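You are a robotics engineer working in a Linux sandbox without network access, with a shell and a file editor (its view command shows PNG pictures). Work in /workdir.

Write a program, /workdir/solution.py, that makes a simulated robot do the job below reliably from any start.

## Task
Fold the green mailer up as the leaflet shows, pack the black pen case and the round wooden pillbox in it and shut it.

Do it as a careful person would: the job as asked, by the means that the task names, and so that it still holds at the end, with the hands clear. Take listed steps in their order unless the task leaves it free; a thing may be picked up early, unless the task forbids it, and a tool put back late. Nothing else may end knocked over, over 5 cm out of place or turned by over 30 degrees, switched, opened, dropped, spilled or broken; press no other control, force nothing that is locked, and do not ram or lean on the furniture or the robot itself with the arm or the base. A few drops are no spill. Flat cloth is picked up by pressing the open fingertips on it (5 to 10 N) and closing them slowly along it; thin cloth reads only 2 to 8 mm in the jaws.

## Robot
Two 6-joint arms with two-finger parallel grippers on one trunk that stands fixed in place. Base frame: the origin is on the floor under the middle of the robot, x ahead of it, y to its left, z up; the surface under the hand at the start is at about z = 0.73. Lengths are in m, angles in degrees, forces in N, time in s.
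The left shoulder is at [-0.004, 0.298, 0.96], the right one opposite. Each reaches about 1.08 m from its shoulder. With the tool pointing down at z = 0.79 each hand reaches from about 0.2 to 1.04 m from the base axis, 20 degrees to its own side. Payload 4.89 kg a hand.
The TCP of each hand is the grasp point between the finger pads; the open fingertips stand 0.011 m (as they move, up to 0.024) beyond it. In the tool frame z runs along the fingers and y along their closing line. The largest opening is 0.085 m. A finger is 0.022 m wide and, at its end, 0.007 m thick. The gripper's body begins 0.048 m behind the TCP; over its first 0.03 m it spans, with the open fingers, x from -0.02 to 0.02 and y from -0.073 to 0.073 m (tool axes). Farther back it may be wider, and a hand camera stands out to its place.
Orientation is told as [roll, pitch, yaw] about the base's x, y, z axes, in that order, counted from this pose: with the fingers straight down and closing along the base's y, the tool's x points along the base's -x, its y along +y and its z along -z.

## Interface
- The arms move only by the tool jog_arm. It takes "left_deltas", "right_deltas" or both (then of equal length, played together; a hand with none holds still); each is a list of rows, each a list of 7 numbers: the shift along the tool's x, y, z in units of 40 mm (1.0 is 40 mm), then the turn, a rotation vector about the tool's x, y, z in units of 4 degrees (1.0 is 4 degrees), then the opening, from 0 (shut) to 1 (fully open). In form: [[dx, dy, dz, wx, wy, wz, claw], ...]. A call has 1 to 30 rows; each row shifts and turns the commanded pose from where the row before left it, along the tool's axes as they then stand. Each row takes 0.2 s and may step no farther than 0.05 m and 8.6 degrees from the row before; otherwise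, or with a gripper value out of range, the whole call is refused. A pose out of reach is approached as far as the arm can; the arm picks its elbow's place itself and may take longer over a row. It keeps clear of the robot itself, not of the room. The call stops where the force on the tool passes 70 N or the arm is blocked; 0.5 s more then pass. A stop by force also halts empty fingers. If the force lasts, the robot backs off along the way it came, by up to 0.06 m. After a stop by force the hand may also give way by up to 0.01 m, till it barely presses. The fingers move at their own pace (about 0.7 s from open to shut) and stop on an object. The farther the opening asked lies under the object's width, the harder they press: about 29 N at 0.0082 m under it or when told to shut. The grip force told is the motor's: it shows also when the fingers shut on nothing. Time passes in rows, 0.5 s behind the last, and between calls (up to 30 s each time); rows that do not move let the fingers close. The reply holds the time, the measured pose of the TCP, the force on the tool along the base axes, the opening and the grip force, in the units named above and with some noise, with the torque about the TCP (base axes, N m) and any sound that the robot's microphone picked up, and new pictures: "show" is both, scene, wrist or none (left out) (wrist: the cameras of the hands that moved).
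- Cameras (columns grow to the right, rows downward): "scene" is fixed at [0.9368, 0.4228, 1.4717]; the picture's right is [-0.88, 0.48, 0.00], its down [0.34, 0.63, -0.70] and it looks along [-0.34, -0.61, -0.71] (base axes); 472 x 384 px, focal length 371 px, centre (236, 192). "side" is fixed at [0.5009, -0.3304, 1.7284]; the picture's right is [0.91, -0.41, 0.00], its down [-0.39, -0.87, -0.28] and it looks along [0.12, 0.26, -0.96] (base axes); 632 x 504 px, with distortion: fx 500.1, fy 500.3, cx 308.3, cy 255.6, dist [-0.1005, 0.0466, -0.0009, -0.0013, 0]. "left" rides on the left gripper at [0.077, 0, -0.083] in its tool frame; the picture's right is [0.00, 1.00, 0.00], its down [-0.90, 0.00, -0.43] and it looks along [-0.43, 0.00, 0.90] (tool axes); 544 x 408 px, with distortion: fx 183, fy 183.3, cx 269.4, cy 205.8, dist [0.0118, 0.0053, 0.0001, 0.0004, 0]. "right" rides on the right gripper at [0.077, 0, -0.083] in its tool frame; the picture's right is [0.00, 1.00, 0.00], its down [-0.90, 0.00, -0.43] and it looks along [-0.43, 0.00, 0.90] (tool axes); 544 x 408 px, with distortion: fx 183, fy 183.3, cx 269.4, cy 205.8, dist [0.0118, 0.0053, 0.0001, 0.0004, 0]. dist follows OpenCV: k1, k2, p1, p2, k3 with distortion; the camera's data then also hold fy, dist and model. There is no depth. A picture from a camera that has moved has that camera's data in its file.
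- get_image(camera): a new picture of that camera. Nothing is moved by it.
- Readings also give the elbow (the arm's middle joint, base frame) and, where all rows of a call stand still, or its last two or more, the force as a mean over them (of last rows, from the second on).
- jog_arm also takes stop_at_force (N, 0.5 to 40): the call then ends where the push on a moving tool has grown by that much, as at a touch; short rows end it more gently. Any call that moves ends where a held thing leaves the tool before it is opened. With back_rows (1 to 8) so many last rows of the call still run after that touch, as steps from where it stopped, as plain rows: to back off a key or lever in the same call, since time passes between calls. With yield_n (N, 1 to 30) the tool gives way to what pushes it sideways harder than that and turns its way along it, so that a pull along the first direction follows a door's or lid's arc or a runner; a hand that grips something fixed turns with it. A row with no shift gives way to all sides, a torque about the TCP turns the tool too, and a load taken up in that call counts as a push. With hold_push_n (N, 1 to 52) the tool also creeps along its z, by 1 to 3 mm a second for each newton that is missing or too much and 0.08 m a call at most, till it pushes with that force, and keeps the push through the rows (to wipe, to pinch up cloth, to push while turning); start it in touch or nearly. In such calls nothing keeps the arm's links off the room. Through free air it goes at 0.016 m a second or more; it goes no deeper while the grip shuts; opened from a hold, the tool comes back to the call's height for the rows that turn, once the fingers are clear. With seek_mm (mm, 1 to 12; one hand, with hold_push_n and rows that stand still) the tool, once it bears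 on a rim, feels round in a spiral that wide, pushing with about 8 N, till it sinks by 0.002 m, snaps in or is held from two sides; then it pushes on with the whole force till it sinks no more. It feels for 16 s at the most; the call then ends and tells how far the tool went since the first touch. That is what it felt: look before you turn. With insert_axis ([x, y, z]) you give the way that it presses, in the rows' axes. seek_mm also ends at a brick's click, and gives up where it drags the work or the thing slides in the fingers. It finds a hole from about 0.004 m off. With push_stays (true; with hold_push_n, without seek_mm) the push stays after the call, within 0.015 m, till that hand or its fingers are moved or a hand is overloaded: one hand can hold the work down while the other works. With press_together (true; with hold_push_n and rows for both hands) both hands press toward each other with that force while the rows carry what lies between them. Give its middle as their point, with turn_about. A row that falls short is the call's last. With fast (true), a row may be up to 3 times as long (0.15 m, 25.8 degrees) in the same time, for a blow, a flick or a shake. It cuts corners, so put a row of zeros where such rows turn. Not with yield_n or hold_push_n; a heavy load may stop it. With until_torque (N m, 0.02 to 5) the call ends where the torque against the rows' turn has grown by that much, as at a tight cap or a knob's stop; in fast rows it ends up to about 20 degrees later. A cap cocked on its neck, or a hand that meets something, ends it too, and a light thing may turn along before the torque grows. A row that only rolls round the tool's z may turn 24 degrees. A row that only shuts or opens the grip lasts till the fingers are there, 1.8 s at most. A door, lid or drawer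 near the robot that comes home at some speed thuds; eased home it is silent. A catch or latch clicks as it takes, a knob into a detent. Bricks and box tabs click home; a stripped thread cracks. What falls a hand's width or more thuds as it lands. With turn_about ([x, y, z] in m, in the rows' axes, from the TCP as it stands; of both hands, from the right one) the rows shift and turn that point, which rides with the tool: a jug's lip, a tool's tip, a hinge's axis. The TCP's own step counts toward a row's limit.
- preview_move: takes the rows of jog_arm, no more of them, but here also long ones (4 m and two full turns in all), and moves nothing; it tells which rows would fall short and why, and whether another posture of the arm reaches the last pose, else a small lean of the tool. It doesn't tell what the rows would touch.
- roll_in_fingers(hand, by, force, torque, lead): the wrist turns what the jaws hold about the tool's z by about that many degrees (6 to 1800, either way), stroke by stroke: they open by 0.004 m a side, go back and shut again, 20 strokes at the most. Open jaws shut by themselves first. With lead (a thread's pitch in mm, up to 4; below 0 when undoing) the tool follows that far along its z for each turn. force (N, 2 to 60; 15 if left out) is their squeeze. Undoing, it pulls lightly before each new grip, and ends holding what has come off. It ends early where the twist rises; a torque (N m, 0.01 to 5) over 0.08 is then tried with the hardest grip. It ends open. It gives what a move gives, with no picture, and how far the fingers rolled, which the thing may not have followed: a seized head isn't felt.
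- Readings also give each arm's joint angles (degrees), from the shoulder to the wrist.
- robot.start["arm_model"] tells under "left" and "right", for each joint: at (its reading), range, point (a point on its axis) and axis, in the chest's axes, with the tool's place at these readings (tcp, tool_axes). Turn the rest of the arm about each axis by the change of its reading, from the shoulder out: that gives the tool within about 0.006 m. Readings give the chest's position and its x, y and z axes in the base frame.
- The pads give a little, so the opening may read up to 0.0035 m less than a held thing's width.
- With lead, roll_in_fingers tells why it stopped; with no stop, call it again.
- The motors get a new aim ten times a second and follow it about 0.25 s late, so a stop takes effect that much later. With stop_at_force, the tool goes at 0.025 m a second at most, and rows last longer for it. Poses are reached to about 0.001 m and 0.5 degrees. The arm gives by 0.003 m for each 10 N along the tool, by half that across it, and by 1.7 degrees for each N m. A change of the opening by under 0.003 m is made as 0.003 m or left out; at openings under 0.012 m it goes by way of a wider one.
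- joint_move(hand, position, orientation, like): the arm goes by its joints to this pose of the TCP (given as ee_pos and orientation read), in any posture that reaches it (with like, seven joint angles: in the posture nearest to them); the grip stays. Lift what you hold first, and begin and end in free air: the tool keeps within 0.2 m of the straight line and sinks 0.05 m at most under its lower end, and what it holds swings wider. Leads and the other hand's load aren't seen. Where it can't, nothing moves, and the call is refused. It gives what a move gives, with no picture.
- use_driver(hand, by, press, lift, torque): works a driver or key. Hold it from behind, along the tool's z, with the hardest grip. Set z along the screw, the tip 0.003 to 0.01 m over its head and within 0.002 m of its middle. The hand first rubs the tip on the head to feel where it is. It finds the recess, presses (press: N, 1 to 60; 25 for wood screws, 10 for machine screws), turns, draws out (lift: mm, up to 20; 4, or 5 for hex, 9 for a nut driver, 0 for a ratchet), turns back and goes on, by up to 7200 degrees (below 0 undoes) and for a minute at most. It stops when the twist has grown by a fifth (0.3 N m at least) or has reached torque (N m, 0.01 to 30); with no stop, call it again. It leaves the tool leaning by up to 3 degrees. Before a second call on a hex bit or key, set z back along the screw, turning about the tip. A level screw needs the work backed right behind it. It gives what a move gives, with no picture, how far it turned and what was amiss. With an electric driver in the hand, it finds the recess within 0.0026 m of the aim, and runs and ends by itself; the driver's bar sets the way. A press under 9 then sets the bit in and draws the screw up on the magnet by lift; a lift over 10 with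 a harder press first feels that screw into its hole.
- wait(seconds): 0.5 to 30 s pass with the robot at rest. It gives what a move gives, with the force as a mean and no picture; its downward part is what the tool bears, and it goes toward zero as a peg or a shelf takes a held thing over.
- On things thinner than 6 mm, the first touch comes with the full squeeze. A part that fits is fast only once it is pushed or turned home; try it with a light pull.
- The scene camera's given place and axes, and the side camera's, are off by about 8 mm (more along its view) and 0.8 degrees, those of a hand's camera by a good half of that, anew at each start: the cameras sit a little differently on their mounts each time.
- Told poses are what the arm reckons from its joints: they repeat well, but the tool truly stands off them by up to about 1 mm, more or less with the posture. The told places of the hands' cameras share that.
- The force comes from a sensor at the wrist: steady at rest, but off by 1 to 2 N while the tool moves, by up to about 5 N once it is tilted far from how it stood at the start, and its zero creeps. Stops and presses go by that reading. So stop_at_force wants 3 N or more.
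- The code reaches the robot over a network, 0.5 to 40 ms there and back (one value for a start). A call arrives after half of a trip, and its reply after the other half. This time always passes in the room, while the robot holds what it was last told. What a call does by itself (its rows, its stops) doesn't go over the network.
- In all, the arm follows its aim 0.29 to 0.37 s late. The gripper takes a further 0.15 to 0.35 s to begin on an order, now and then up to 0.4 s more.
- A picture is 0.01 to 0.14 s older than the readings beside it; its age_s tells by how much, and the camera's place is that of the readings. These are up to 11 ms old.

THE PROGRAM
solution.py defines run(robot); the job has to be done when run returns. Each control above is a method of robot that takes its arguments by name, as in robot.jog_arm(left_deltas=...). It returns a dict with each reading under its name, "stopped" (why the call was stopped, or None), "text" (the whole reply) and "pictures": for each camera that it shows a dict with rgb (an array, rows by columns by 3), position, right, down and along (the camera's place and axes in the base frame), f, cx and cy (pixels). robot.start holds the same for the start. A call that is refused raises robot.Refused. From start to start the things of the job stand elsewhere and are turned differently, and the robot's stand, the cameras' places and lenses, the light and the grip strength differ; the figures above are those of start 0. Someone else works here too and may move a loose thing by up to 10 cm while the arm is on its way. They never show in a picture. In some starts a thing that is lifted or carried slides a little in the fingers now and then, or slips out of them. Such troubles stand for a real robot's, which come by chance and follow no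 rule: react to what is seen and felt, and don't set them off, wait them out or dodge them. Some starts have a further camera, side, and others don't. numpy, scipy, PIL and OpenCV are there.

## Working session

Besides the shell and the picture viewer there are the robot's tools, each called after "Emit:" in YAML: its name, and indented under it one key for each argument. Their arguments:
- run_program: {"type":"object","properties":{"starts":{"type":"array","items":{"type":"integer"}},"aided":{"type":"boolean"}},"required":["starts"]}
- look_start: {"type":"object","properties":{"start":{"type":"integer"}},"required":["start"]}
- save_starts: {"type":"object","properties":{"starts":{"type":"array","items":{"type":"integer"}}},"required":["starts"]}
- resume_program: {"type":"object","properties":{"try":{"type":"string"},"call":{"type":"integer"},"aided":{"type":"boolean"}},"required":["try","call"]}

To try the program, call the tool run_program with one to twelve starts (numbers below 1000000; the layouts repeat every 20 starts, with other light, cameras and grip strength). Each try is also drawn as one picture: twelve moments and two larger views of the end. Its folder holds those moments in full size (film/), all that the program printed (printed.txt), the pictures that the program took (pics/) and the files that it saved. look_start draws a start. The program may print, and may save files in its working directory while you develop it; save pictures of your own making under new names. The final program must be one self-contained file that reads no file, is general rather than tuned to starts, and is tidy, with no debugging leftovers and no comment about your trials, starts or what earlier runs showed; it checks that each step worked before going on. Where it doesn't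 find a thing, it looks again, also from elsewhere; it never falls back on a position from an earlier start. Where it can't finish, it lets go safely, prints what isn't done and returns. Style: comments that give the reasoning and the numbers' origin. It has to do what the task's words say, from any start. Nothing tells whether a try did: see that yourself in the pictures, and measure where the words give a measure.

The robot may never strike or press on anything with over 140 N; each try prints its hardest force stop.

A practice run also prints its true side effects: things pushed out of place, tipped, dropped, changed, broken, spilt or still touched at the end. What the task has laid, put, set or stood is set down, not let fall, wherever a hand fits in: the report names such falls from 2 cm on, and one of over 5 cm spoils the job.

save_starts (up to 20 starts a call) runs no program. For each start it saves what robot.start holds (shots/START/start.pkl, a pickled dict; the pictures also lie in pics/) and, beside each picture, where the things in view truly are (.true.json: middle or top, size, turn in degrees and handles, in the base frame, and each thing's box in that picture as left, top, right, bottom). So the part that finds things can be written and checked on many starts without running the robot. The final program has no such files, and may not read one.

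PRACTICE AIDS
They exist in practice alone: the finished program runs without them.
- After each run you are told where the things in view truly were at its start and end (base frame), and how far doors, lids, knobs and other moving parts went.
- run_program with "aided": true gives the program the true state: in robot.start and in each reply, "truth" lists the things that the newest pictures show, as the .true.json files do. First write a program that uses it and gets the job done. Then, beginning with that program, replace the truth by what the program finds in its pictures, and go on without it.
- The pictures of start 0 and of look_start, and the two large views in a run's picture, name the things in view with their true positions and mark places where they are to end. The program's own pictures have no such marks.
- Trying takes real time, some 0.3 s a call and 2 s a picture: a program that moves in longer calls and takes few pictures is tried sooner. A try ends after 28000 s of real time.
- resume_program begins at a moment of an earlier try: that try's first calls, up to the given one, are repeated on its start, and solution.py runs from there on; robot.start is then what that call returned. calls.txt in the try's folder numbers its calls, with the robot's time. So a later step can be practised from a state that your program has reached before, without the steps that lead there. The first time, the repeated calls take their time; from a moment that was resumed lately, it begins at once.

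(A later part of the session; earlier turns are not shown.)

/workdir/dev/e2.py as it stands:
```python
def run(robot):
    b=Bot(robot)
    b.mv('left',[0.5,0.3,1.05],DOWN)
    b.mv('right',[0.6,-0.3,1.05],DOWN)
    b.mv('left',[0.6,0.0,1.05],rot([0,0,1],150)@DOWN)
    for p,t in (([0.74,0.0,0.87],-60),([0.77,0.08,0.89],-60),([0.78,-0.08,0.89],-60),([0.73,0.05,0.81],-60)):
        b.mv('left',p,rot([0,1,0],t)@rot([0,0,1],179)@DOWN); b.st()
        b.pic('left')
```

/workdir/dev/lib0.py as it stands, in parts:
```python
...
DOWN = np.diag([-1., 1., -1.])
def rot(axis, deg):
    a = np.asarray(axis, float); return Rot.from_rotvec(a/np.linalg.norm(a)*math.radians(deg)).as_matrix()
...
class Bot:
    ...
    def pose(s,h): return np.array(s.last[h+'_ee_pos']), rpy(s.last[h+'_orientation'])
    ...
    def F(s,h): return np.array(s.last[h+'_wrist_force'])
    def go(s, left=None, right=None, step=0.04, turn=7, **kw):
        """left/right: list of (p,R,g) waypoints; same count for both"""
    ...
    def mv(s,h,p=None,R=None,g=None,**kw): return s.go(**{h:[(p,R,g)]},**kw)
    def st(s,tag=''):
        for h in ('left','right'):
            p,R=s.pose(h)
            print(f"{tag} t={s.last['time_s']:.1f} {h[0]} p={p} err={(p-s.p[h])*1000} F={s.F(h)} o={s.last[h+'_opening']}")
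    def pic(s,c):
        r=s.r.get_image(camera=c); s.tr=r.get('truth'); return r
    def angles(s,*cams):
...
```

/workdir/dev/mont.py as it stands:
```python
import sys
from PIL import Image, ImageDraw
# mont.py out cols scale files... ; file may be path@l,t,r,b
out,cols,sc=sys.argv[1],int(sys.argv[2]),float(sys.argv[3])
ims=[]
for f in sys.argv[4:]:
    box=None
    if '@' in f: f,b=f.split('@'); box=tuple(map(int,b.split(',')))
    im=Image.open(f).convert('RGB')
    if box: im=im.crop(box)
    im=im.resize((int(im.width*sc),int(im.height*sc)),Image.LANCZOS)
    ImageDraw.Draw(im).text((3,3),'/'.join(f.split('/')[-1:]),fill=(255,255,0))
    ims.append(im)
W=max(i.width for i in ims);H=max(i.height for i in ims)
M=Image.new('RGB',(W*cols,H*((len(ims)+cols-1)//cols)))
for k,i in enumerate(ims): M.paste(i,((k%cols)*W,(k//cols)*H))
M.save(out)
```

Emit:
run_program:
  starts: [19]

```text
start 19: the program ran to its end; ended at 14 s after 11 calls; force stops 0; side effects: none; picture: runs/003_start19/film.png
truly, at the start (base frame, m): green mailer middle [0.457, 0.058, 0.731], turned -53.0 degrees; black pen case middle [0.642, -0.31, 0.739], turned 152.0 degrees; green mailer inside top [0.46, 0.06, 0.733], turned -53.0 degrees; round wooden pillbox middle [0.524, -0.277, 0.74], turned 8.0 degrees; green mailer tuck flap middle [0.666, 0.213, 0.731], turned to -0.0 degrees (shut 90.0, open 0.0); green mailer lid middle [0.598, 0.163, 0.731], turned to -0.0 degrees (shut 90.0, open 0.0); green mailer right lid wing middle [0.662, 0.078, 0.731], turned to 0.0 degrees (shut 90.0, open 0.0); green mailer left lid wing middle [0.535, 0.248, 0.731], turned to 0.0 degrees (shut 90.0, open 0.0); green mailer back wall middle [0.528, 0.111, 0.731],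 turned to -0.0 degrees (shut 90.0, open 0.0); green mailer right back ear middle [0.596, 0.018, 0.731], turned to 0.0 degrees (shut 90.0, open 0.0); mailer leaflet middle [0.863, 0.009, 0.863], turned -86.0 degrees; green mailer left back ear middle [0.459, 0.202, 0.731], turned to 0.0 degrees (shut 90.0, open 0.0); black spacer middle [0.55, 0.395, 0.747], turned -90.0 degrees; steel bush middle [0.495, 0.395, 0.744], turned -90.0 degrees; green mailer right outer wall middle [0.532, -0.043, 0.731], turned to -0.0 degrees (shut 90.0, open 0.0); green mailer right wall top middle [0.553, -0.072, 0.731], turned to 0.0 degrees (shut 90.0, open 0.0)
truly, at the end (base frame, m): green mailer middle [0.457, 0.058, 0.731], turned -53.0 degrees; black pen case middle [0.642, -0.31, 0.739], turned 152.0 degrees; green mailer inside top [0.46, 0.06, 0.733], turned -53.0 degrees; round wooden pillbox middle [0.524, -0.277, 0.74], turned 8.0 degrees; green mailer lid middle [0.598, 0.163, 0.731], turned to -0.0 degrees (shut 90.0, open 0.0); green mailer right lid wing middle [0.662, 0.078, 0.731], turned to 0.0 degrees (shut 90.0, open 0.0); green mailer back wall middle [0.528, 0.111, 0.731], turned to -0.0 degrees (shut 90.0, open 0.0); green mailer tuck flap middle [0.666, 0.213, 0.731], turned to -0.0 degrees (shut 90.0, open 0.0); green mailer right back ear middle [0.596, 0.018, 0.731], turned to 0.0 degrees (shut 90.0, open 0.0); green mailer left lid wing middle [0.535, 0.248, 0.731], turned to 0.0 degrees (shut 90.0, open 0.0); green mailer left back ear middle [0.459, 0.202, 0.731], turned to 0.0 degrees (shut 90.0, open 0.0); mailer leaflet middle [0.863, 0.009, 0.863], turned -86.0 degrees; green mailer right outer wall middle [0.532, -0.043, 0.731], turned to -0.0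 degrees (shut 90.0, open 0.0); green mailer right wall top middle [0.553, -0.072, 0.731], turned to 0.0 degrees (shut 90.0, open 0.0); green mailer right inner wall middle [0.574, -0.1, 0.731], turned to 0.0 degrees (shut 90.0, open 0.0); green mailer left outer wall middle [0.382, 0.159, 0.731], turned to -0.0 degrees (shut 90.0, open 0.0)
truly, parts that move: green mailer tuck flap turns from 90 (shut) to 0 (open) degrees: -0 at the start, -0 to -0 on the way, -0 at the end; green mailer lid turns from 90 (shut) to 0 (open) degrees: -0 at the start, -0 to -0 on the way, -0 at the end; green mailer right lid wing turns from 90 (shut) to 0 (open) degrees: 0 at the start, 0 to 0 on the way, 0 at the end; green mailer left lid wing turns from 90 (shut) to 0 (open) degrees: 0 at the start, 0 to 0 on the way, 0 at the end; green mailer back wall turns from 90 (shut) to 0 (open) degrees: -0 at the start, -0 to -0 on the way, -0 at the end; green mailer right back ear turns from 90 (shut) to 0 (open) degrees: 0 at the start, 0 to 0 on the way, 0 at the end; green mailer left back ear turns from 90 (shut) to 0 (open) degrees: 0 at the start, 0 to 0 on the way, 0 at the end; green mailer right outer wall turns from 90 (shut) to 0 (open) degrees: -0 at the start, -0 to -0 on the way, -0 at the end
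 t=9.3 l p=[0.6008 0.0023 1.0504] err=[-139.2    2.3  180.4] F=[-0.4  0.5 -0.2] o=0.0851
 t=9.3 r p=[ 0.6002 -0.3     1.0502] err=[0.2 0.  0.2] F=[ 0.3 -0.1 -0.2] o=0.0851
 t=10.7 l p=[0.6686 0.0556 1.0343] err=[-101.4  -24.4  144.3] F=[-0.1 -0.9  0.5] o=0.0851
 t=10.7 r p=[ 0.6003 -0.2999  1.0502] err=[0.3 0.1 0.2] F=[ 0.1  0.  -0.4] o=0.0851
 t=12.0 l p=[ 0.6282 -0.0216  1.0291] err=[-151.8   58.4  139.1] F=[ 0.  -0.4 -0.3] o=0.0851
 t=12.0 r p=[ 0.6001 -0.3002  1.0502] err=[ 0.1 -0.2  0.2] F=[ 0.2 -0.1 -0.4] o=0.0851
 t=13.7 l p=[0.6132 0.1393 1.0322] err=[-116.8   89.3  222.2] F=[ 0.3 -0.5 -0.1] o=0.0851
 t=13.7 r p=[ 0.6003 -0.2998  1.0502] err=[0.3 0.2 0.2] F=[0.  0.  0.2] o=0.0851
```

```bash
cd /workdir/dev && sed -i 's/rot(\[0,0,1\],150)/rot([0,0,1],-150)/' e2.py && cat lib0.py e2.py > ../solution.py; grep -c . ../solution.py
```

```text
79
```

Emit:
run_program:
  starts: [19]

```text
start 19: the program ran to its end; ended at 16 s after 11 calls; force stops 0; side effects: none; picture: runs/004_start19/film.png
truly, at the start (base frame, m): green mailer middle [0.457, 0.058, 0.731], turned -53.0 degrees; black pen case middle [0.642, -0.31, 0.739], turned 152.0 degrees; green mailer inside top [0.46, 0.06, 0.733], turned -53.0 degrees; round wooden pillbox middle [0.524, -0.277, 0.74], turned 8.0 degrees; green mailer tuck flap middle [0.666, 0.213, 0.731], turned to -0.0 degrees (shut 90.0, open 0.0); green mailer lid middle [0.598, 0.163, 0.731], turned to -0.0 degrees (shut 90.0, open 0.0); green mailer right lid wing middle [0.662, 0.078, 0.731], turned to 0.0 degrees (shut 90.0, open 0.0); green mailer left lid wing middle [0.535, 0.248, 0.731], turned to 0.0 degrees (shut 90.0, open 0.0); green mailer back wall middle [0.528, 0.111, 0.731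], turned to -0.0 degrees (shut 90.0, open 0.0); green mailer right back ear middle [0.596, 0.018, 0.731], turned to 0.0 degrees (shut 90.0, open 0.0); mailer leaflet middle [0.863, 0.009, 0.863], turned -86.0 degrees; green mailer left back ear middle [0.459, 0.202, 0.731], turned to 0.0 degrees (shut 90.0, open 0.0); black spacer middle [0.55, 0.395, 0.747], turned -90.0 degrees; steel bush middle [0.495, 0.395, 0.744], turned -90.0 degrees; green mailer right outer wall middle [0.532, -0.043, 0.731], turned to -0.0 degrees (shut 90.0, open 0.0); green mailer right wall top middle [0.553, -0.072, 0.731], turned to 0.0 degrees (shut 90.0, open 0.0)
truly, at the end (base frame, m): green mailer middle [0.457, 0.058, 0.731], turned -53.0 degrees; black pen case middle [0.642, -0.31, 0.739], turned 152.0 degrees; green mailer inside top [0.46, 0.06, 0.733], turned -53.0 degrees; round wooden pillbox middle [0.524, -0.277, 0.74], turned 8.0 degrees; green mailer right lid wing middle [0.662, 0.078, 0.731], turned to 0.0 degrees (shut 90.0, open 0.0); mailer leaflet middle [0.863, 0.009, 0.863], turned -86.0 degrees; green mailer right back ear middle [0.596, 0.018, 0.731], turned to 0.0 degrees (shut 90.0, open 0.0); green mailer lid middle [0.598, 0.163, 0.731], turned to -0.0 degrees (shut 90.0, open 0.0); green mailer tuck flap middle [0.666, 0.213, 0.731], turned to -0.0 degrees (shut 90.0, open 0.0); green mailer back wall middle [0.528, 0.111, 0.731], turned to -0.0 degrees (shut 90.0, open 0.0); green mailer right wall top middle [0.553, -0.072, 0.731], turned to 0.0 degrees (shut 90.0, open 0.0); green mailer right inner wall middle [0.574, -0.1, 0.731], turned to 0.0 degrees (shut 90.0, open 0.0); green mailer right outer wall middle [0.532, -0.043, 0.731], turned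 to -0.0 degrees (shut 90.0, open 0.0); green mailer left lid wing middle [0.535, 0.248, 0.731], turned to 0.0 degrees (shut 90.0, open 0.0); green mailer right front ear middle [0.455, -0.087, 0.731], turned to -0.0 degrees (shut 90.0, open 0.0); green mailer left back ear middle [0.459, 0.202, 0.731], turned to 0.0 degrees (shut 90.0, open 0.0)
truly, parts that move: green mailer tuck flap turns from 90 (shut) to 0 (open) degrees: -0 at the start, -0 to -0 on the way, -0 at the end; green mailer lid turns from 90 (shut) to 0 (open) degrees: -0 at the start, -0 to -0 on the way, -0 at the end; green mailer right lid wing turns from 90 (shut) to 0 (open) degrees: 0 at the start, 0 to 0 on the way, 0 at the end; green mailer left lid wing turns from 90 (shut) to 0 (open) degrees: 0 at the start, 0 to 0 on the way, 0 at the end; green mailer back wall turns from 90 (shut) to 0 (open) degrees: -0 at the start, -0 to -0 on the way, -0 at the end; green mailer right back ear turns from 90 (shut) to 0 (open) degrees: 0 at the start, 0 to 0 on the way, 0 at the end; green mailer left back ear turns from 90 (shut) to 0 (open) degrees: 0 at the start, 0 to 0 on the way, 0 at the end; green mailer right outer wall turns from 90 (shut) to 0 (open) degrees: -0 at the start, -0 to -0 on the way, -0 at the end
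 t=11.0 l p=[0.7395 0.0003 0.87  ] err=[-0.5  0.3  0. ] F=[-0.1 -0.2  0.3] o=0.0851
 t=11.0 r p=[ 0.6003 -0.3     1.0502] err=[0.3 0.  0.2] F=[ 0.  -0.2  0.3] o=0.0851
 t=12.3 l p=[0.7698 0.0811 0.8898] err=[-0.2  1.1 -0.2] F=[-0.3 -0.1  0.1] o=0.0851
 t=12.3 r p=[ 0.6003 -0.2998  1.0502] err=[0.3 0.2 0.2] F=[ 0.  -0.1  0.1] o=0.0851
 t=14.1 l p=[ 0.7793 -0.0794  0.8904] err=[-0.7  0.6  0.4] F=[-0.4  0.6 -0.4] o=0.0851
 t=14.1 r p=[ 0.6002 -0.3003  1.0501] err=[ 0.2 -0.3  0.1] F=[ 0.2 -0.2  0. ] o=0.0851
 t=15.8 l p=[0.729  0.0511 0.8105] err=[-1.   1.1  0.5] F=[-0.5  0.5 -0.2] o=0.0851
 t=15.8 r p=[ 0.6003 -0.2999  1.0502] err=[0.3 0.1 0.2] F=[ 0.  -0.1  0. ] o=0.0851
```

```bash
cd /workdir; python3 dev/mont.py a.png 2 1.5 runs/004_start19/pics/0{05,07,09,1}*left.png
```

```text
Traceback (most recent call last):
  File "/workdir/dev/mont.py", line 9, in <module>
    im=Image.open(f).convert('RGB')
       ~~~~~~~~~~^^^
FileNotFoundError: [Errno 2] No such file or directory: 'runs/004_start19/pics/005*left.png'
```

View /workdir/a.png

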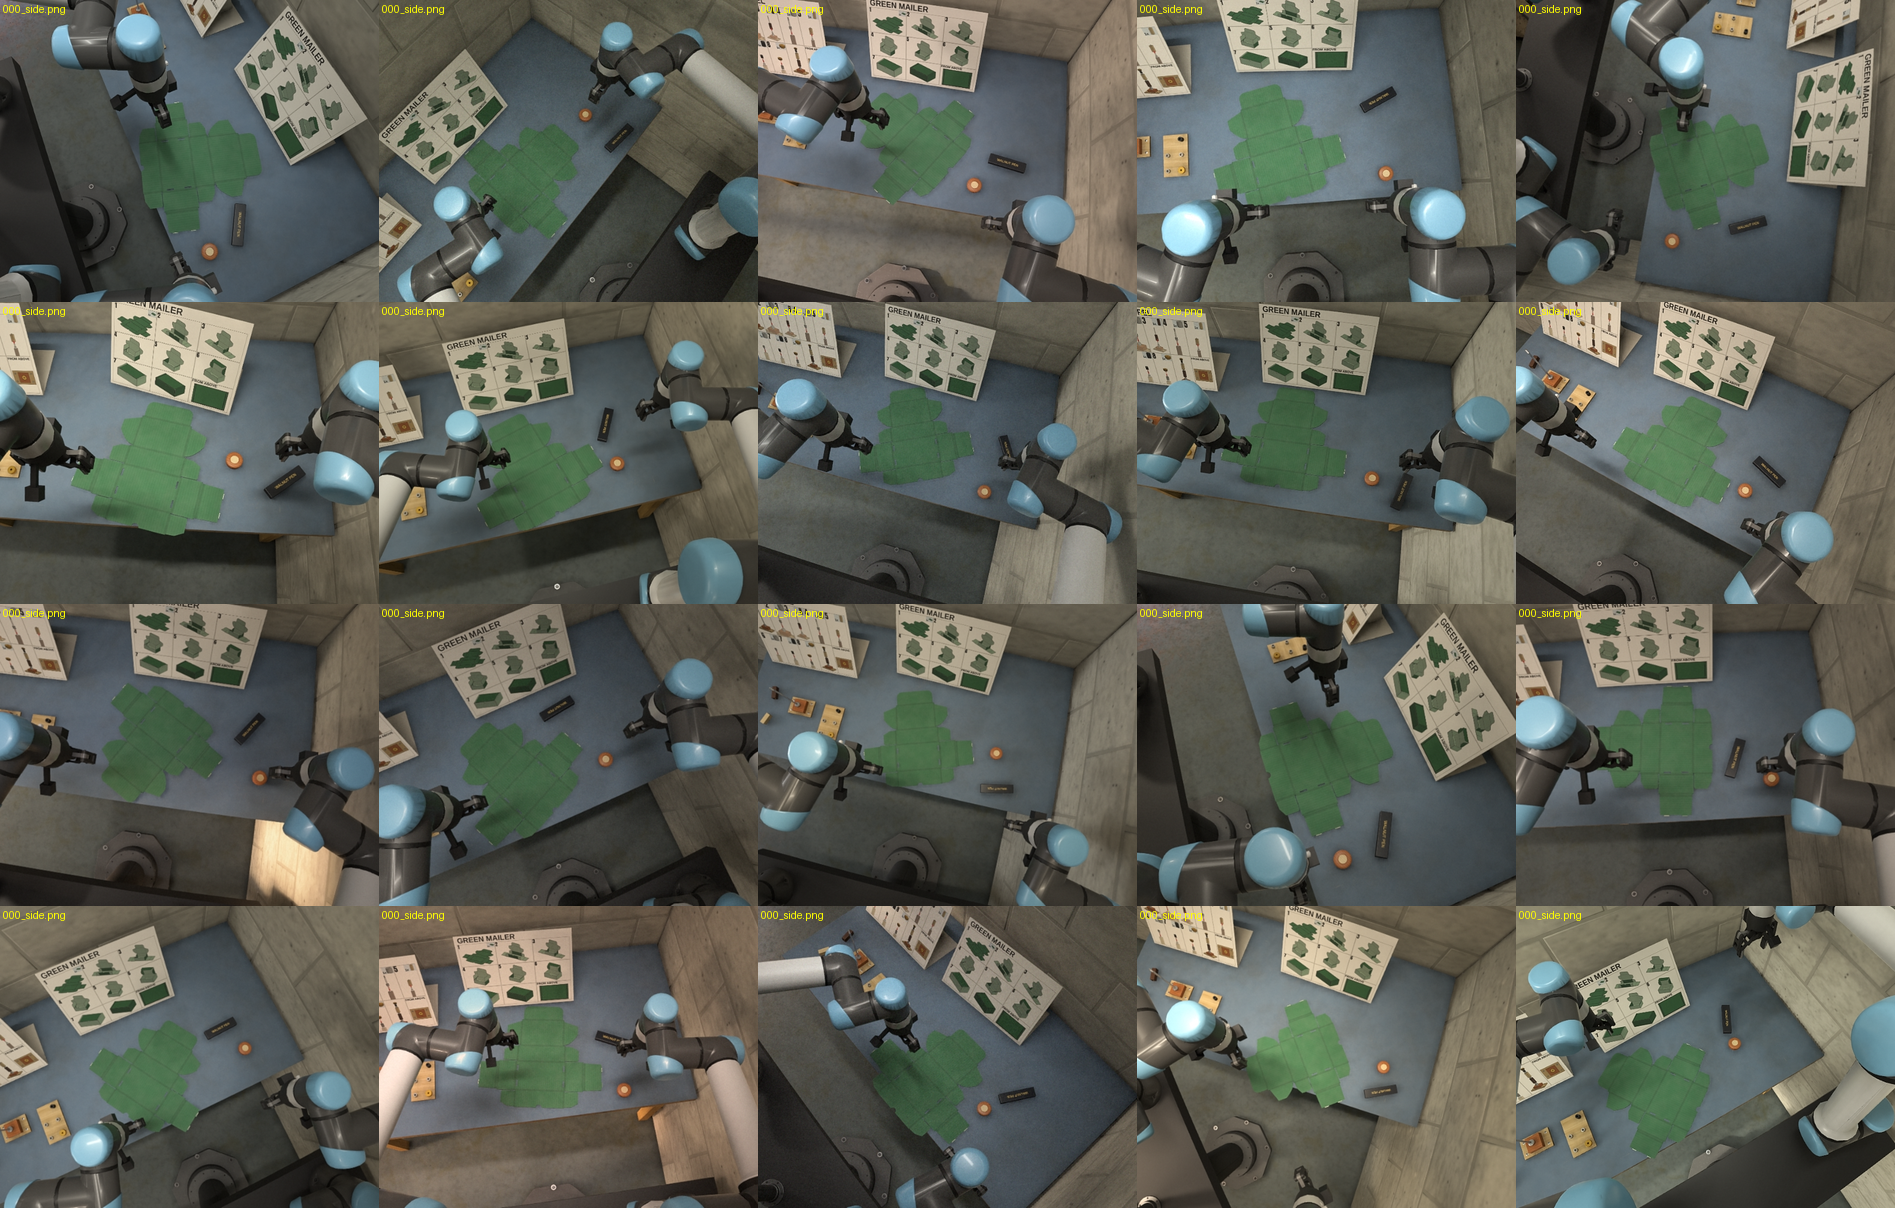

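```bash
cd /workdir; rm a.png; python3 dev/mont.py a.png 2 1.7 $(ls runs/004_start19/pics/*left.png | tail -4 | sed 's/$/@60,0,500,300/')
```

```text
(no output)
```

View /workdir/a.png

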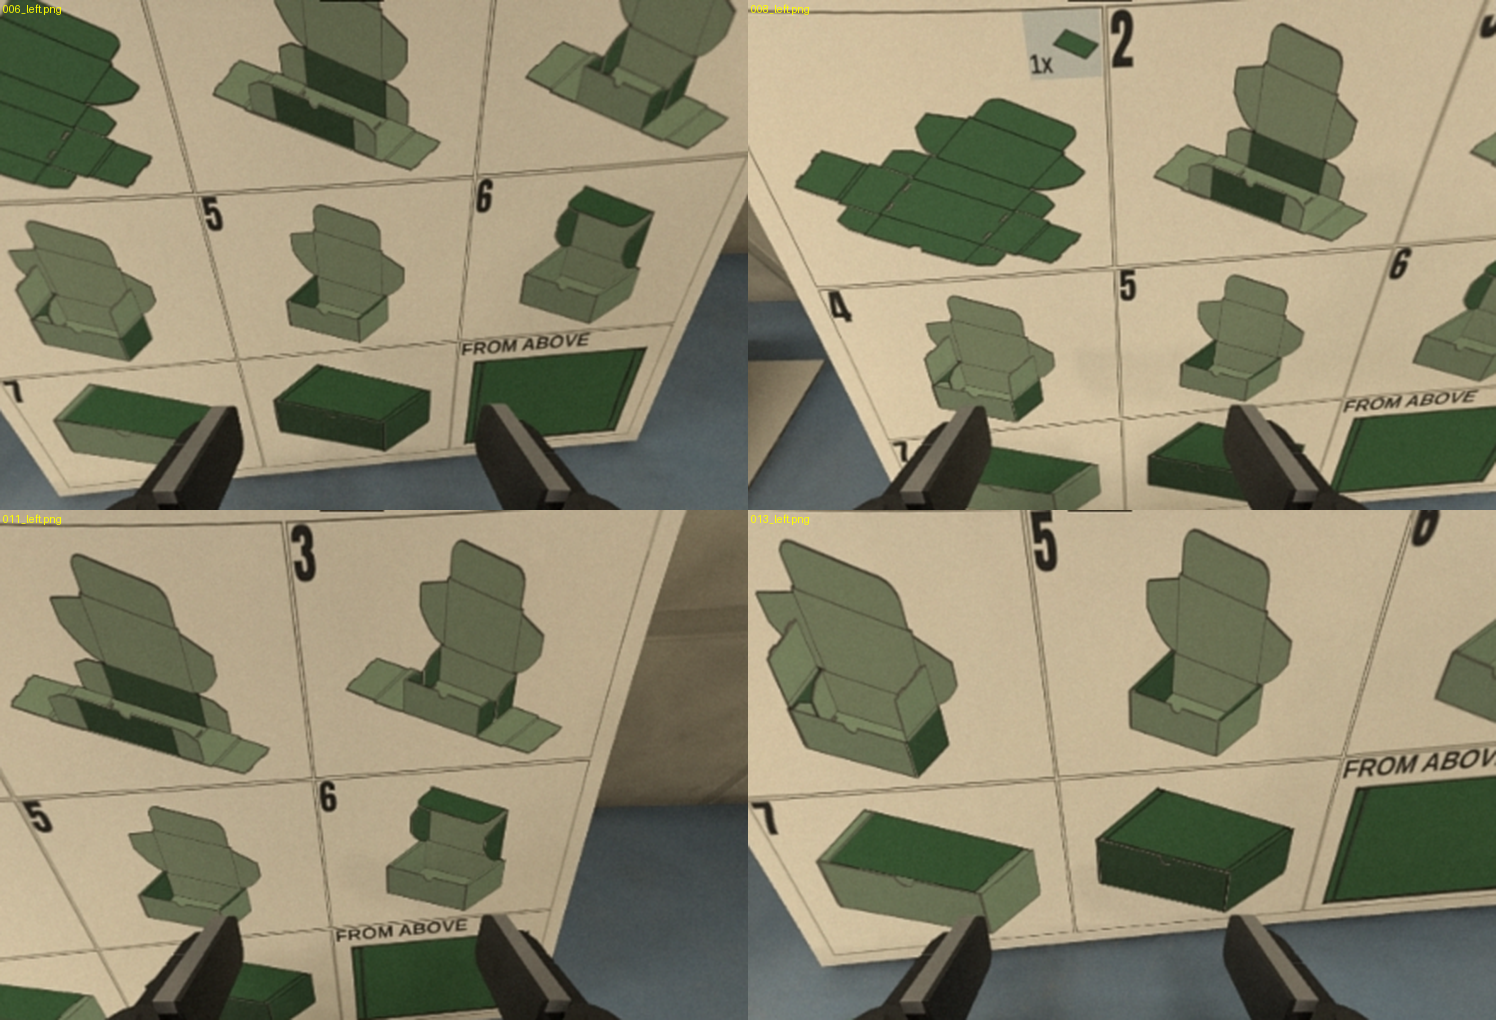

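```bash
cd /workdir/dev && cat >> lib0.py <<'E'
TIP=0.024
def thing(T,n):
    for t in T:
        if t['name']==n: return t
class Box:
    def __init__(s,c,yaw): s.c=np.array([c[0],c[1],0.73]); s.M=rot([0,0,1],yaw)
    def P(s,x,y,z): return s.c+s.M@np.array([x,y,z])/1000
    def V(s,x,y,z): return s.M@np.array([x,y,z],float)
    def inv(s,p): return s.M.T@(np.asarray(p)-s.c)*1000
def tcp(pt,R,off=(0,0,TIP)): return np.asarray(pt)-R@np.asarray(off)
E
cat > e3.py <<'E'
def run(robot):
    b=Bot(robot)
    m=thing(robot.start['truth'],'green mailer'); B=Box(m['centre'],m['yaw'])
    RL=rot(B.V(0,1,0),-30)@DOWN
    b.go(left=[(tcp(B.P(-50,0,60),RL),RL,0)],right=[(tcp(B.P(50,-140,60),DOWN),DOWN,0)])
    b.mv('left',tcp(B.P(-50,0,15),RL)); b.st()
    b.mv('left',tcp(B.P(-50,0,-5),RL),stop_at_force=8); b.st(); print(b.last['text'])
    print('tip',B.inv(b.p['left']+RL@[0,0,TIP]))
    b.mv('right',tcp(B.P(50,-140,10),DOWN));b.st()
    b.mv('right',tcp(B.P(50,-140,-10),DOWN),stop_at_force=4);b.st()
    z0=B.inv(b.p['right'])[2]; print('tcp z at touch',z0)
    for dz in (1,1,1):
        b.mv('right',b.p['right']+[0,0,dz/1000]); b.st()
    R=rot(B.V(1,0,0),3)@DOWN
    off=(-0.011,0,TIP)
    b.mv('right',tcp(B.P(50,-128,4),R,off),R)
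    b.mv('right',tcp(B.P(50,-128,1.6),R,off),R); b.st()
    b.mv('right',tcp(B.P(50,-110,1.6),R,off),R,stop_at_force=3); b.st()
    e=B.inv(b.p['right']+R@off); print('edge',e)
    b.angles('right')
    for z,dy in ((3,0.2),(6,.5),(10,1),(15,2),(20,4),(30,9)):
        b.mv('right',tcp(B.P(50,e[1]+dy,z),R,off),R); print(z,b.F('right'),b.F('left')); b.angles('right')
    b.pic('side')
E
cat lib0.py e3.py > ../solution.py
```

```text
(no output)
```

Emit:
run_program:
  starts: [9]
  aided: true

```text
start 9: the program ran to its end; ended at 20 s after 25 calls; force stops 0; side effects: order box is still touched; picture: runs/005_start9/film.png
truly, at the start (base frame, m): green mailer middle [0.7, -0.048, 0.731], turned -90.0 degrees; black pen case middle [0.842, -0.389, 0.739], turned -108.0 degrees; green mailer inside top [0.704, -0.048, 0.733], turned -90.0 degrees; round wooden pillbox middle [0.737, -0.339, 0.74], turned -105.0 degrees; green mailer left front ear middle [0.613, 0.067, 0.731], turned to -0.0 degrees (shut 90.0, open 0.0); green mailer left inner wall middle [0.701, 0.149, 0.731], turned to 0.0 degrees (shut 90.0, open 0.0); green mailer left wall top middle [0.701, 0.114, 0.731], turned to 0.0 degrees (shut 90.0, open 0.0); green mailer left outer wall middle [0.701, 0.078, 0.731], turned to -0.0 degrees (shut 90.0, open 0.0); green mailer front wall middle [0.612, -0.048, 0.731], turned to 0.0 degrees (shut 90.0, open 0.0); green mailer left back ear middle [0.788, 0.067, 0.731], turned to 0.0 degrees (shut 90.0, open 0.0); green mailer right inner wall middle [0.7, -0.245, 0.731], turned to 0.0 degrees (shut 90.0, open 0.0); knurled brass nut middle [0.69, 0.395, 0.745], turned -90.0 degrees; green mailer right wall top middle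 [0.7, -0.21, 0.731], turned to 0.0 degrees (shut 90.0, open 0.0); steel bush middle [0.745, 0.395, 0.744], turned -90.0 degrees; green mailer right front ear middle [0.612, -0.163, 0.731], turned to -0.0 degrees (shut 90.0, open 0.0); green mailer back wall middle [0.79, -0.048, 0.731], turned to -0.0 degrees (shut 90.0, open 0.0)
truly, at the end (base frame, m): green mailer middle [0.71, -0.046, 0.732], turned -88.0 degrees; black pen case middle [0.842, -0.389, 0.739], turned -108.0 degrees; green mailer inside top [0.714, -0.046, 0.733], turned -88.0 degrees; round wooden pillbox middle [0.737, -0.339, 0.74], turned -105.0 degrees; green mailer left outer wall middle [0.706, 0.08, 0.732], turned to 0.0 degrees (shut 90.0, open 0.0); green mailer front wall middle [0.621, -0.049, 0.732], turned to 0.0 degrees (shut 90.0, open 0.0); green mailer right front ear middle [0.626, -0.164, 0.732], turned to 0.0 degrees (shut 90.0, open 0.0); green mailer left front ear middle [0.619, 0.066, 0.732], turned to 0.0 degrees (shut 90.0, open 0.0); green mailer left wall top middle [0.705, 0.115, 0.732], turned to 0.0 degrees (shut 90.0, open 0.0); green mailer left back ear middle [0.794, 0.071, 0.732], turned to 0.0 degrees (shut 90.0, open 0.0); green mailer back wall middle [0.799, -0.044, 0.731], turned to -0.0 degrees (shut 90.0, open 0.0); green mailer left inner wall middle [0.704, 0.151, 0.732], turned to 0.0 degrees (shut 90.0, open 0.0); green mailer right outer wall middle [0.714, -0.172, 0.732], turned to -0.0 degrees (shut 90.0, open 0.0); green mailer right wall top middle [0.715, -0.208, 0.732], turned to 0.0 degrees (shut 90.0, open 0.0); green mailer left lid wing middle [0.883, 0.065, 0.732], turned to 0.0 degrees (shut 90.0, open 0.0); green mailer lid middle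 [0.886, -0.041, 0.731], turned to 0.0 degrees (shut 90.0, open 0.0)
truly, parts that move: green mailer left front ear turns from 90 (shut) to 0 (open) degrees: -0 at the start, -0 to -0 on the way, 0 at the end; green mailer left inner wall turns from 90 (shut) to 0 (open) degrees: 0 at the start, 0 to 0 on the way, 0 at the end; green mailer left wall top turns from 90 (shut) to 0 (open) degrees: 0 at the start, 0 to 0 on the way, 0 at the end; green mailer left outer wall turns from 90 (shut) to 0 (open) degrees: -0 at the start, -0 to -0 on the way, 0 at the end; green mailer front wall turns from 90 (shut) to 0 (open) degrees: 0 at the start, 0 to 0 on the way, 0 at the end; green mailer left back ear turns from 90 (shut) to 0 (open) degrees: 0 at the start, 0 to 0 on the way, 0 at the end; green mailer right inner wall turns from 90 (shut) to 0 (open) degrees: 0 at the start, 0 to 0 on the way, 0 at the end; green mailer right wall top turns from 90 (shut) to 0 (open) degrees: 0 at the start, 0 to 0 on the way, 0 at the end
right_orientation: [0.1, 0.1, 0.0]
right_wrist_force: [-0.2, 0.1, -0.1]
right_ft_torque: [-0.01, -0.02, 0.01]
right_opening: 0.0
right_grip_force: 19.4
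right_joint angles: [19.7, 28.4, 0.0, 106.6, 135.0, 89.9, 19.8]
right_elbow: [0.2478, -0.3449, 1.3338]
left joints allow a turn about the tool's z of: [190.0, -160.0]
chest position: [-0.0001, 0.0001, 0.96]
chest axes: [[1.0, 0.0, 0.0], [0.0, 1.0, 0.0], [0.0, 0.0, 1.0]]
stopped in row 1 (left hand): the force on the tool changed by as much as was asked; the commanded pose now lies on the row's line, as far along as the tool got
tip [-50.1      0.1      4.3154]
 t=6.6 l p=[0.7001 0.0141 0.7551] err=[0. 0. 0.] F=[ 0.2 -0.5  3.7] o=0.0
 t=6.6 r p=[ 0.5598 -0.0977  0.7644] err=[-0.2  0.3  0.4] F=[-0.1  0.4  0.3] o=0.0
STOP stopped in row 1 (right hand): the force on the tool changed by as much as was asked; the commanded pose now lies on the row's line, as far along as the tool got
 t=8.1 l p=[0.6999 0.0141 0.7553] err=[-0.2  0.   0.2] F=[ 0.4 -0.3  2.3] o=0.0
 t=8.1 r p=[ 0.5597 -0.0977  0.7539] err=[0. 0. 0.] F=[0.4 0.2 0.2] o=0.0
tcp z at touch 23.900000000000034
 t=9.0 l p=[0.7    0.0141 0.7553] err=[-0.1  0.   0.2] F=[ 0.  -0.3  1.5] o=0.0
 t=9.0 r p=[ 0.5597 -0.0977  0.7546] err=[ 0.   0.  -0.3] F=[ 0.   0.3 -0.2] o=0.0
 t=9.9 l p=[0.7    0.0141 0.7553] err=[-0.1  0.   0.2] F=[ 0.1 -0.1  1.5] o=0.0
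 t=9.9 r p=[ 0.5596 -0.0975  0.7559] err=[-0.1  0.2  0. ] F=[-0.1  0.1  0. ] o=0.0
 t=10.8 l p=[0.7    0.0141 0.7553] err=[-0.1  0.   0.2] F=[ 0.  -0.3  1.6] o=0.0
 t=10.8 r p=[ 0.5597 -0.0975  0.7567] err=[ 0.   0.2 -0.2] F=[ 0.   0.5 -0.2] o=0.0
 t=12.5 l p=[0.7001 0.0141 0.7553] err=[0.  0.  0.2] F=[ 0.3 -0.2  1.7] o=0.0
 t=12.5 r p=[ 0.5598 -0.0977  0.7549] err=[ 0.041   0.3    -0.0914] F=[ 0.  -0.2  0. ] o=0.0
 t=13.9 l p=[0.7001 0.0142 0.7554] err=[0.  0.1 0.3] F=[0.4 0.2 1.4] o=0.0
 t=13.9 r p=[ 0.5779 -0.0979  0.755 ] err=[0.141  0.1    0.0086] F=[-0.3 -0.5  0.3] o=0.0
edge [  50.  -110.     1.6]
{'base': ([0.71, -0.046, 0.732], -88.0, 0)}
3 [ 0.2  0.  -0.1] [0.4 0.4 1.6]
{'base': ([0.71, -0.046, 0.732], -88.0, 0)}
6 [0.3 0.1 0.3] [0.1 0.  1.6]
{'base': ([0.71, -0.046, 0.732], -88.0, 0)}
10 [ 0.7  0.1 -0.1] [0.2 0.  1.5]
{'base': ([0.71, -0.046, 0.732], -88.0, 0)}
15 [ 0.2 -0.6 -0.1] [ 0.3 -0.2  1.3]
{'base': ([0.71, -0.046, 0.732], -88.0, 0)}
20 [-0.1  0.4 -0.1] [-0.1 -0.2  1.7]
{'base': ([0.71, -0.046, 0.732], -88.0, 0)}
30 [ 0.1 -0.1 -0.2] [ 0.1 -0.2  1.4]
{'base': ([0.71, -0.046, 0.732], -88.0, 0)}
```

```bash
cd /workdir/dev && cat > e3.py <<'E'
def run(robot):
    b=Bot(robot)
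    m=thing(robot.start['truth'],'green mailer'); B=Box(m['centre'],m['yaw'])
    RL=rot(B.V(0,1,0),-30)@DOWN
    b.go(left=[(tcp(B.P(-30,0,60),RL),RL,0)],right=[(tcp(B.P(50,-140,60),DOWN),DOWN,0)])
    b.mv('left',tcp(B.P(-30,0,10),RL))
    for z in (7,6,5,4,3,2,1):
        b.mv('left',tcp(B.P(-30,0,z),RL)); print(z,B.inv(b.pose('left')[0]+RL@[0,0,TIP]),b.F('left'))
    R=rot(B.V(1,0,0),3)@DOWN
    off=(-0.011,0,TIP)
    b.mv('right',tcp(B.P(50,-128,4),R,off),R)
    b.mv('right',tcp(B.P(50,-128,1.6),R,off),R)
    for y in (-123,-122,-121,-120,-119):
        b.mv('right',tcp(B.P(50,y,1.6),R,off),R); print(y,B.inv(b.pose('right')[0]+R@off),b.F('right'),b.F('left'))
        if b.F('right')[0]<-2: break
    for z,dy in ((3,0.2),(6,.5),(10,1),(15,2),(20,4),(30,9)):
        b.mv('right',tcp(B.P(50,y+dy,z),R,off),R); print(z,b.F('right'),b.F('left')); b.angles('right')
    b.pic('side')
E
cat lib0.py e3.py > ../solution.py
```

```text
(no output)
```

Emit:
run_program:
  starts: [9]
  aided: true

```text
start 9: the program ran to its end; ended at 21 s after 28 calls; force stops 0; side effects: order box is still touched; picture: runs/006_start9/film.png
truly, at the start (base frame, m): green mailer middle [0.7, -0.048, 0.731], turned -90.0 degrees; black pen case middle [0.842, -0.389, 0.739], turned -108.0 degrees; green mailer inside top [0.704, -0.048, 0.733], turned -90.0 degrees; round wooden pillbox middle [0.737, -0.339, 0.74], turned -105.0 degrees; green mailer left front ear middle [0.613, 0.067, 0.731], turned to -0.0 degrees (shut 90.0, open 0.0); green mailer left inner wall middle [0.701, 0.149, 0.731], turned to 0.0 degrees (shut 90.0, open 0.0); green mailer left wall top middle [0.701, 0.114, 0.731], turned to 0.0 degrees (shut 90.0, open 0.0); green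 mailer left outer wall middle [0.701, 0.078, 0.731], turned to -0.0 degrees (shut 90.0, open 0.0); green mailer front wall middle [0.612, -0.048, 0.731], turned to 0.0 degrees (shut 90.0, open 0.0); green mailer left back ear middle [0.788, 0.067, 0.731], turned to 0.0 degrees (shut 90.0, open 0.0); green mailer right inner wall middle [0.7, -0.245, 0.731], turned to 0.0 degrees (shut 90.0, open 0.0); knurled brass nut middle [0.69, 0.395, 0.745], turned -90.0 degrees; green mailer right wall top middle [0.7, -0.21, 0.731], turned to 0.0 degrees (shut 90.0, open 0.0); steel bush middle [0.745, 0.395, 0.744], turned -90.0 degrees; green mailer right front ear middle [0.612, -0.163, 0.731], turned to -0.0 degrees (shut 90.0, open 0.0); green mailer back wall middle [0.79, -0.048, 0.731], turned to -0.0 degrees (shut 90.0, open 0.0)
truly, at the end (base frame, m): green mailer middle [0.701, -0.048, 0.731], turned -90.0 degrees; black pen case middle [0.842, -0.389, 0.739], turned -108.0 degrees; green mailer inside top [0.705, -0.048, 0.733], turned -90.0 degrees; round wooden pillbox middle [0.737, -0.339, 0.74], turned -105.0 degrees; green mailer front wall middle [0.613, -0.048, 0.732], turned to 0.6 degrees (shut 90.0, open 0.0); green mailer left outer wall middle [0.701, 0.078, 0.732], turned to 0.0 degrees (shut 90.0, open 0.0); green mailer right front ear middle [0.614, -0.163, 0.732], turned to 0.0 degrees (shut 90.0, open 0.0); green mailer back wall middle [0.79, -0.048, 0.731], turned to -0.0 degrees (shut 90.0, open 0.0); green mailer left front ear middle [0.613, 0.067, 0.732], turned to 0.0 degrees (shut 90.0, open 0.0); green mailer left back ear middle [0.789, 0.067, 0.732], turned to 0.0 degrees (shut 90.0, open 0.0); green mailer left wall top middle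 [0.701, 0.114, 0.732], turned to -0.0 degrees (shut 90.0, open 0.0); green mailer right outer wall middle [0.702, -0.174, 0.731], turned to 0.0 degrees (shut 90.0, open 0.0); green mailer left inner wall middle [0.701, 0.149, 0.732], turned to -0.0 degrees (shut 90.0, open 0.0); green mailer right wall top middle [0.702, -0.21, 0.731], turned to -0.0 degrees (shut 90.0, open 0.0); green mailer right back ear middle [0.789, -0.163, 0.732], turned to 0.0 degrees (shut 90.0, open 0.0); green mailer lid middle [0.878, -0.047, 0.731], turned to 0.0 degrees (shut 90.0, open 0.0)
truly, parts that move: green mailer left front ear turns from 90 (shut) to 0 (open) degrees: -0 at the start, -0 to -0 on the way, 0 at the end; green mailer left inner wall turns from 90 (shut) to 0 (open) degrees: 0 at the start, 0 to 0 on the way, -0 at the end; green mailer left wall top turns from 90 (shut) to 0 (open) degrees: 0 at the start, 0 to 0 on the way, -0 at the end; green mailer left outer wall turns from 90 (shut) to 0 (open) degrees: -0 at the start, -0 to -0 on the way, 0 at the end; green mailer front wall turns from 90 (shut) to 0 (open) degrees: 0 at the start, 0 to 0.6 on the way, 0.6 at the end; green mailer left back ear turns from 90 (shut) to 0 (open) degrees: 0 at the start, 0 to 0 on the way, 0 at the end; green mailer right inner wall turns from 90 (shut) to 0 (open) degrees: 0 at the start, 0 to 0 on the way, 0 at the end; green mailer right wall top turns from 90 (shut) to 0 (open) degrees: 0 at the start, 0 to 0 on the way, -0 at the end
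7 [-30.1      0.3      7.1154] [ 0.1 -0.5  0.9]
6 [-30.       0.5      6.1154] [-0.1 -0.5  1.2]
5 [-29.9      0.5      5.0154] [ 0.6 -0.3  1.4]
4 [-29.9      0.5      4.6154] [-0.1 -0.4  2.3]
3 [-30.       0.5      4.4154] [ 0.  -0.4  3.6]
2 [-30.       0.5      4.2154] [-0.9 -0.5  5.4]
1 [-30.       0.5      3.9154] [-1.2 -0.5  8. ]
-123 [  49.7    -123.059     2.0086] [ 0.2  0.  -0.6] [-1.6 -0.4  7.8]
-122 [  50.     -122.059     1.9086] [ 0.5 -0.3 -0.6] [-1.1 -0.1  8. ]
-121 [  50.5    -121.059     2.2086] [-0.1 -0.1 -0.1] [-1.4 -0.4  7.9]
-120 [  50.     -120.559     1.6086] [-2.1 -0.5  0.8] [-0.3 -0.1  7.6]
3 [ 0.   0.4 -0.1] [-0.3  0.2  7.9]
{'base': ([0.701, -0.048, 0.731], -90.0, 0), 'front wall': 0.6}
6 [ 0.2  0.2 -0.1] [-0.3  0.5  7.7]
{'base': ([0.701, -0.048, 0.731], -90.0, 0), 'front wall': 0.6}
10 [0.3 0.  0. ] [0.2 0.3 7.5]
{'base': ([0.701, -0.048, 0.731], -90.0, 0), 'front wall': 0.6}
15 [ 0.4  0.  -0.2] [0.  0.3 7.7]
{'base': ([0.701, -0.048, 0.731], -90.0, 0), 'front wall': 0.6}
20 [ 0.1 -0.2 -0.4] [0.2 0.1 7.4]
{'base': ([0.701, -0.048, 0.731], -90.0, 0), 'front wall': 0.6}
30 [ 0.4 -0.4 -0.1] [ 0.  -0.1  7.6]
{'base': ([0.701, -0.048, 0.731], -90.0, 0), 'front wall': 0.6}
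```

```bash
cd /workdir/dev && cat > e3.py <<'E'
def run(robot):
    b=Bot(robot)
    m=thing(robot.start['truth'],'green mailer'); B=Box(m['centre'],m['yaw'])
    RL=rot(B.V(0,1,0),-30)@DOWN
    X=30
    b.go(left=[(tcp(B.P(X+5,20,60),RL),RL,0)],right=[(tcp(B.P(X,-140,60),DOWN),DOWN,0)])
    b.mv('left',tcp(B.P(X+5,20,10),RL))
    b.mv('left',tcp(B.P(X+5,20,-3),RL)); print(b.F('left'))
    R=rot(B.V(1,0,0),3)@DOWN
    off=(-0.011,0,TIP)
    b.mv('right',tcp(B.P(X,-128,4),R,off),R)
    b.mv('right',tcp(B.P(X,-128,1.0),R,off),R)
    for y in (-122,-121,-120,-119,-118):
        b.mv('right',tcp(B.P(X,y,1.0),R,off),R); print(y,B.inv(b.pose('right')[0]+R@off),b.F('right'),b.F('left'))
        if b.F('right')[0]<-4: break
    r=-56.5-y
    for a,d in ((2,0.3),(5,.6),(10,1),(20,1.5),(30,2)):
        b.mv('right',tcp(B.P(X,-56.5-(r-d)*math.cos(math.radians(a)),1+(r-d)*math.sin(math.radians(a))),R,off),R); print(a,b.F('right'),b.F('left')); b.angles('right')
    b.pic('side')
    b.mv('right',b.p['right']+[-0.03,0,0]);b.angles('right')
E
cat lib0.py e3.py > ../solution.py
```

```text
(no output)
```

Emit:
run_program:
  starts: [9]
  aided: true

```text
start 9: the program ran to its end; ended at 16 s after 22 calls; force stops 0; side effects: order box is still touched; picture: runs/007_start9/film.png
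truly, at the start (base frame, m): green mailer middle [0.7, -0.048, 0.731], turned -90.0 degrees; black pen case middle [0.842, -0.389, 0.739], turned -108.0 degrees; green mailer inside top [0.704, -0.048, 0.733], turned -90.0 degrees; round wooden pillbox middle [0.737, -0.339, 0.74], turned -105.0 degrees; green mailer left front ear middle [0.613, 0.067, 0.731], turned to -0.0 degrees (shut 90.0, open 0.0); green mailer left inner wall middle [0.701, 0.149, 0.731], turned to 0.0 degrees (shut 90.0, open 0.0); green mailer left wall top middle [0.701, 0.114, 0.731], turned to 0.0 degrees (shut 90.0, open 0.0); green mailer left outer wall middle [0.701, 0.078, 0.731], turned to -0.0 degrees (shut 90.0, open 0.0); green mailer front wall middle [0.612, -0.048, 0.731], turned to 0.0 degrees (shut 90.0, open 0.0); green mailer left back ear middle [0.788, 0.067, 0.731], turned to 0.0 degrees (shut 90.0, open 0.0); green mailer right inner wall middle [0.7, -0.245, 0.731], turned to 0.0 degrees (shut 90.0, open 0.0); knurled brass nut middle [0.69, 0.395, 0.745], turned -90.0 degrees; green mailer right wall top middle [0.7, -0.21, 0.731], turned to 0.0 degrees (shut 90.0, open 0.0); steel bush middle [0.745, 0.395, 0.744], turned -90.0 degrees; green mailer right front ear middle [0.612, -0.163, 0.731], turned to -0.0 degrees (shut 90.0, open 0.0); green mailer back wall middle [0.79, -0.048, 0.731], turned to -0.0 degrees (shut 90.0, open 0.0)
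truly, at the end (base frame, m): green mailer middle [0.702, -0.048, 0.731], turned -90.0 degrees; black pen case middle [0.842, -0.389, 0.739], turned -108.0 degrees; green mailer inside top [0.706, -0.048, 0.733], turned -90.0 degrees; round wooden pillbox middle [0.737, -0.339, 0.74], turned -105.0 degrees; green mailer back wall middle [0.791, -0.048, 0.732], turned to 0.0 degrees (shut 90.0, open 0.0); green mailer front wall middle [0.613, -0.048, 0.732], turned to 1.0 degrees (shut 90.0, open 0.0); green mailer right outer wall middle [0.702, -0.174, 0.732], turned to 0.0 degrees (shut 90.0, open 0.0); green mailer right back ear middle [0.789, -0.163, 0.732], turned to 0.0 degrees (shut 90.0, open 0.0); green mailer right front ear middle [0.614, -0.163, 0.732], turned to 0.0 degrees (shut 90.0, open 0.0); green mailer right wall top middle [0.701, -0.21, 0.732], turned to -0.0 degrees (shut 90.0, open 0.0); green mailer left outer wall middle [0.702, 0.078, 0.732], turned to 0.0 degrees (shut 90.0, open 0.0); green mailer left back ear middle [0.79, 0.067, 0.732], turned to 0.0 degrees (shut 90.0, open 0.0); green mailer lid middle [0.878, -0.049, 0.732], turned to -0.0 degrees (shut 90.0, open 0.0); green mailer left front ear middle [0.615, 0.067, 0.732], turned to 0.0 degrees (shut 90.0, open 0.0); green mailer right inner wall middle [0.701, -0.245, 0.732], turned to -0.0 degrees (shut 90.0, open 0.0); green mailer right lid wing middle [0.878, -0.155, 0.732], turned to 0.0 degrees (shut 90.0, open 0.0)
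truly, parts that move: green mailer left front ear turns from 90 (shut) to 0 (open) degrees: -0 at the start, -0 to -0 on the way, 0 at the end; green mailer left inner wall turns from 90 (shut) to 0 (open) degrees: 0 at the start, 0 to 0 on the way, 0 at the end; green mailer left wall top turns from 90 (shut) to 0 (open) degrees: 0 at the start, 0 to 0 on the way, 0 at the end; green mailer left outer wall turns from 90 (shut) to 0 (open) degrees: -0 at the start, -0 to -0 on the way, 0 at the end; green mailer front wall turns from 90 (shut) to 0 (open) degrees: 0 at the start, 0 to 1.6 on the way, 1 at the end; green mailer left back ear turns from 90 (shut) to 0 (open) degrees: 0 at the start, 0 to 0 on the way, 0 at the end; green mailer right inner wall turns from 90 (shut) to 0 (open) degrees: 0 at the start, 0 to 0 on the way, -0 at the end; green mailer right wall top turns from 90 (shut) to 0 (open) degrees: 0 at the start, 0 to 0 on the way, -0 at the end
[-2.9  0.9 14. ]
-122 [  29.8    -122.359     0.9086] [-0.3  0.2  0.5] [-3.1  1.1 13.9]
-121 [  29.7    -121.459     1.2086] [0.  0.1 0.2] [-3.1  1.3 14.4]
-120 [  30.     -120.959     1.4086] [-0.5 -0.1  0.1] [-3.1  1.1 14.2]
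-119 [  29.9    -120.059     1.5086] [-4.5 -0.5  0.5] [-1.3  1.5 14.1]
2 [-3.1  0.5 -0.8] [-1.3  1.1 14.2]
{'base': ([0.701, -0.048, 0.731], -90.0, 0), 'front wall': 1.6}
5 [ 0.  -0.1 -0.3] [-0.4  1.1 13.5]
{'base': ([0.702, -0.048, 0.731], -90.0, 0), 'front wall': 1.0}
10 [-0.1 -0.1 -0.1] [-0.1  1.1 13.5]
{'base': ([0.702, -0.048, 0.731], -90.0, 0), 'front wall': 1.0}
20 [ 0.2  0.3 -0.2] [ 0.   1.4 13.7]
{'base': ([0.702, -0.048, 0.731], -90.0, 0), 'front wall': 1.0}
30 [ 0.1 -0.5 -0.2] [-0.6  1.1 13.7]
{'base': ([0.702, -0.048, 0.731], -90.0, 0), 'front wall': 1.0}
{'base': ([0.702, -0.048, 0.731], -90.0, 0), 'front wall': 1.0}
```

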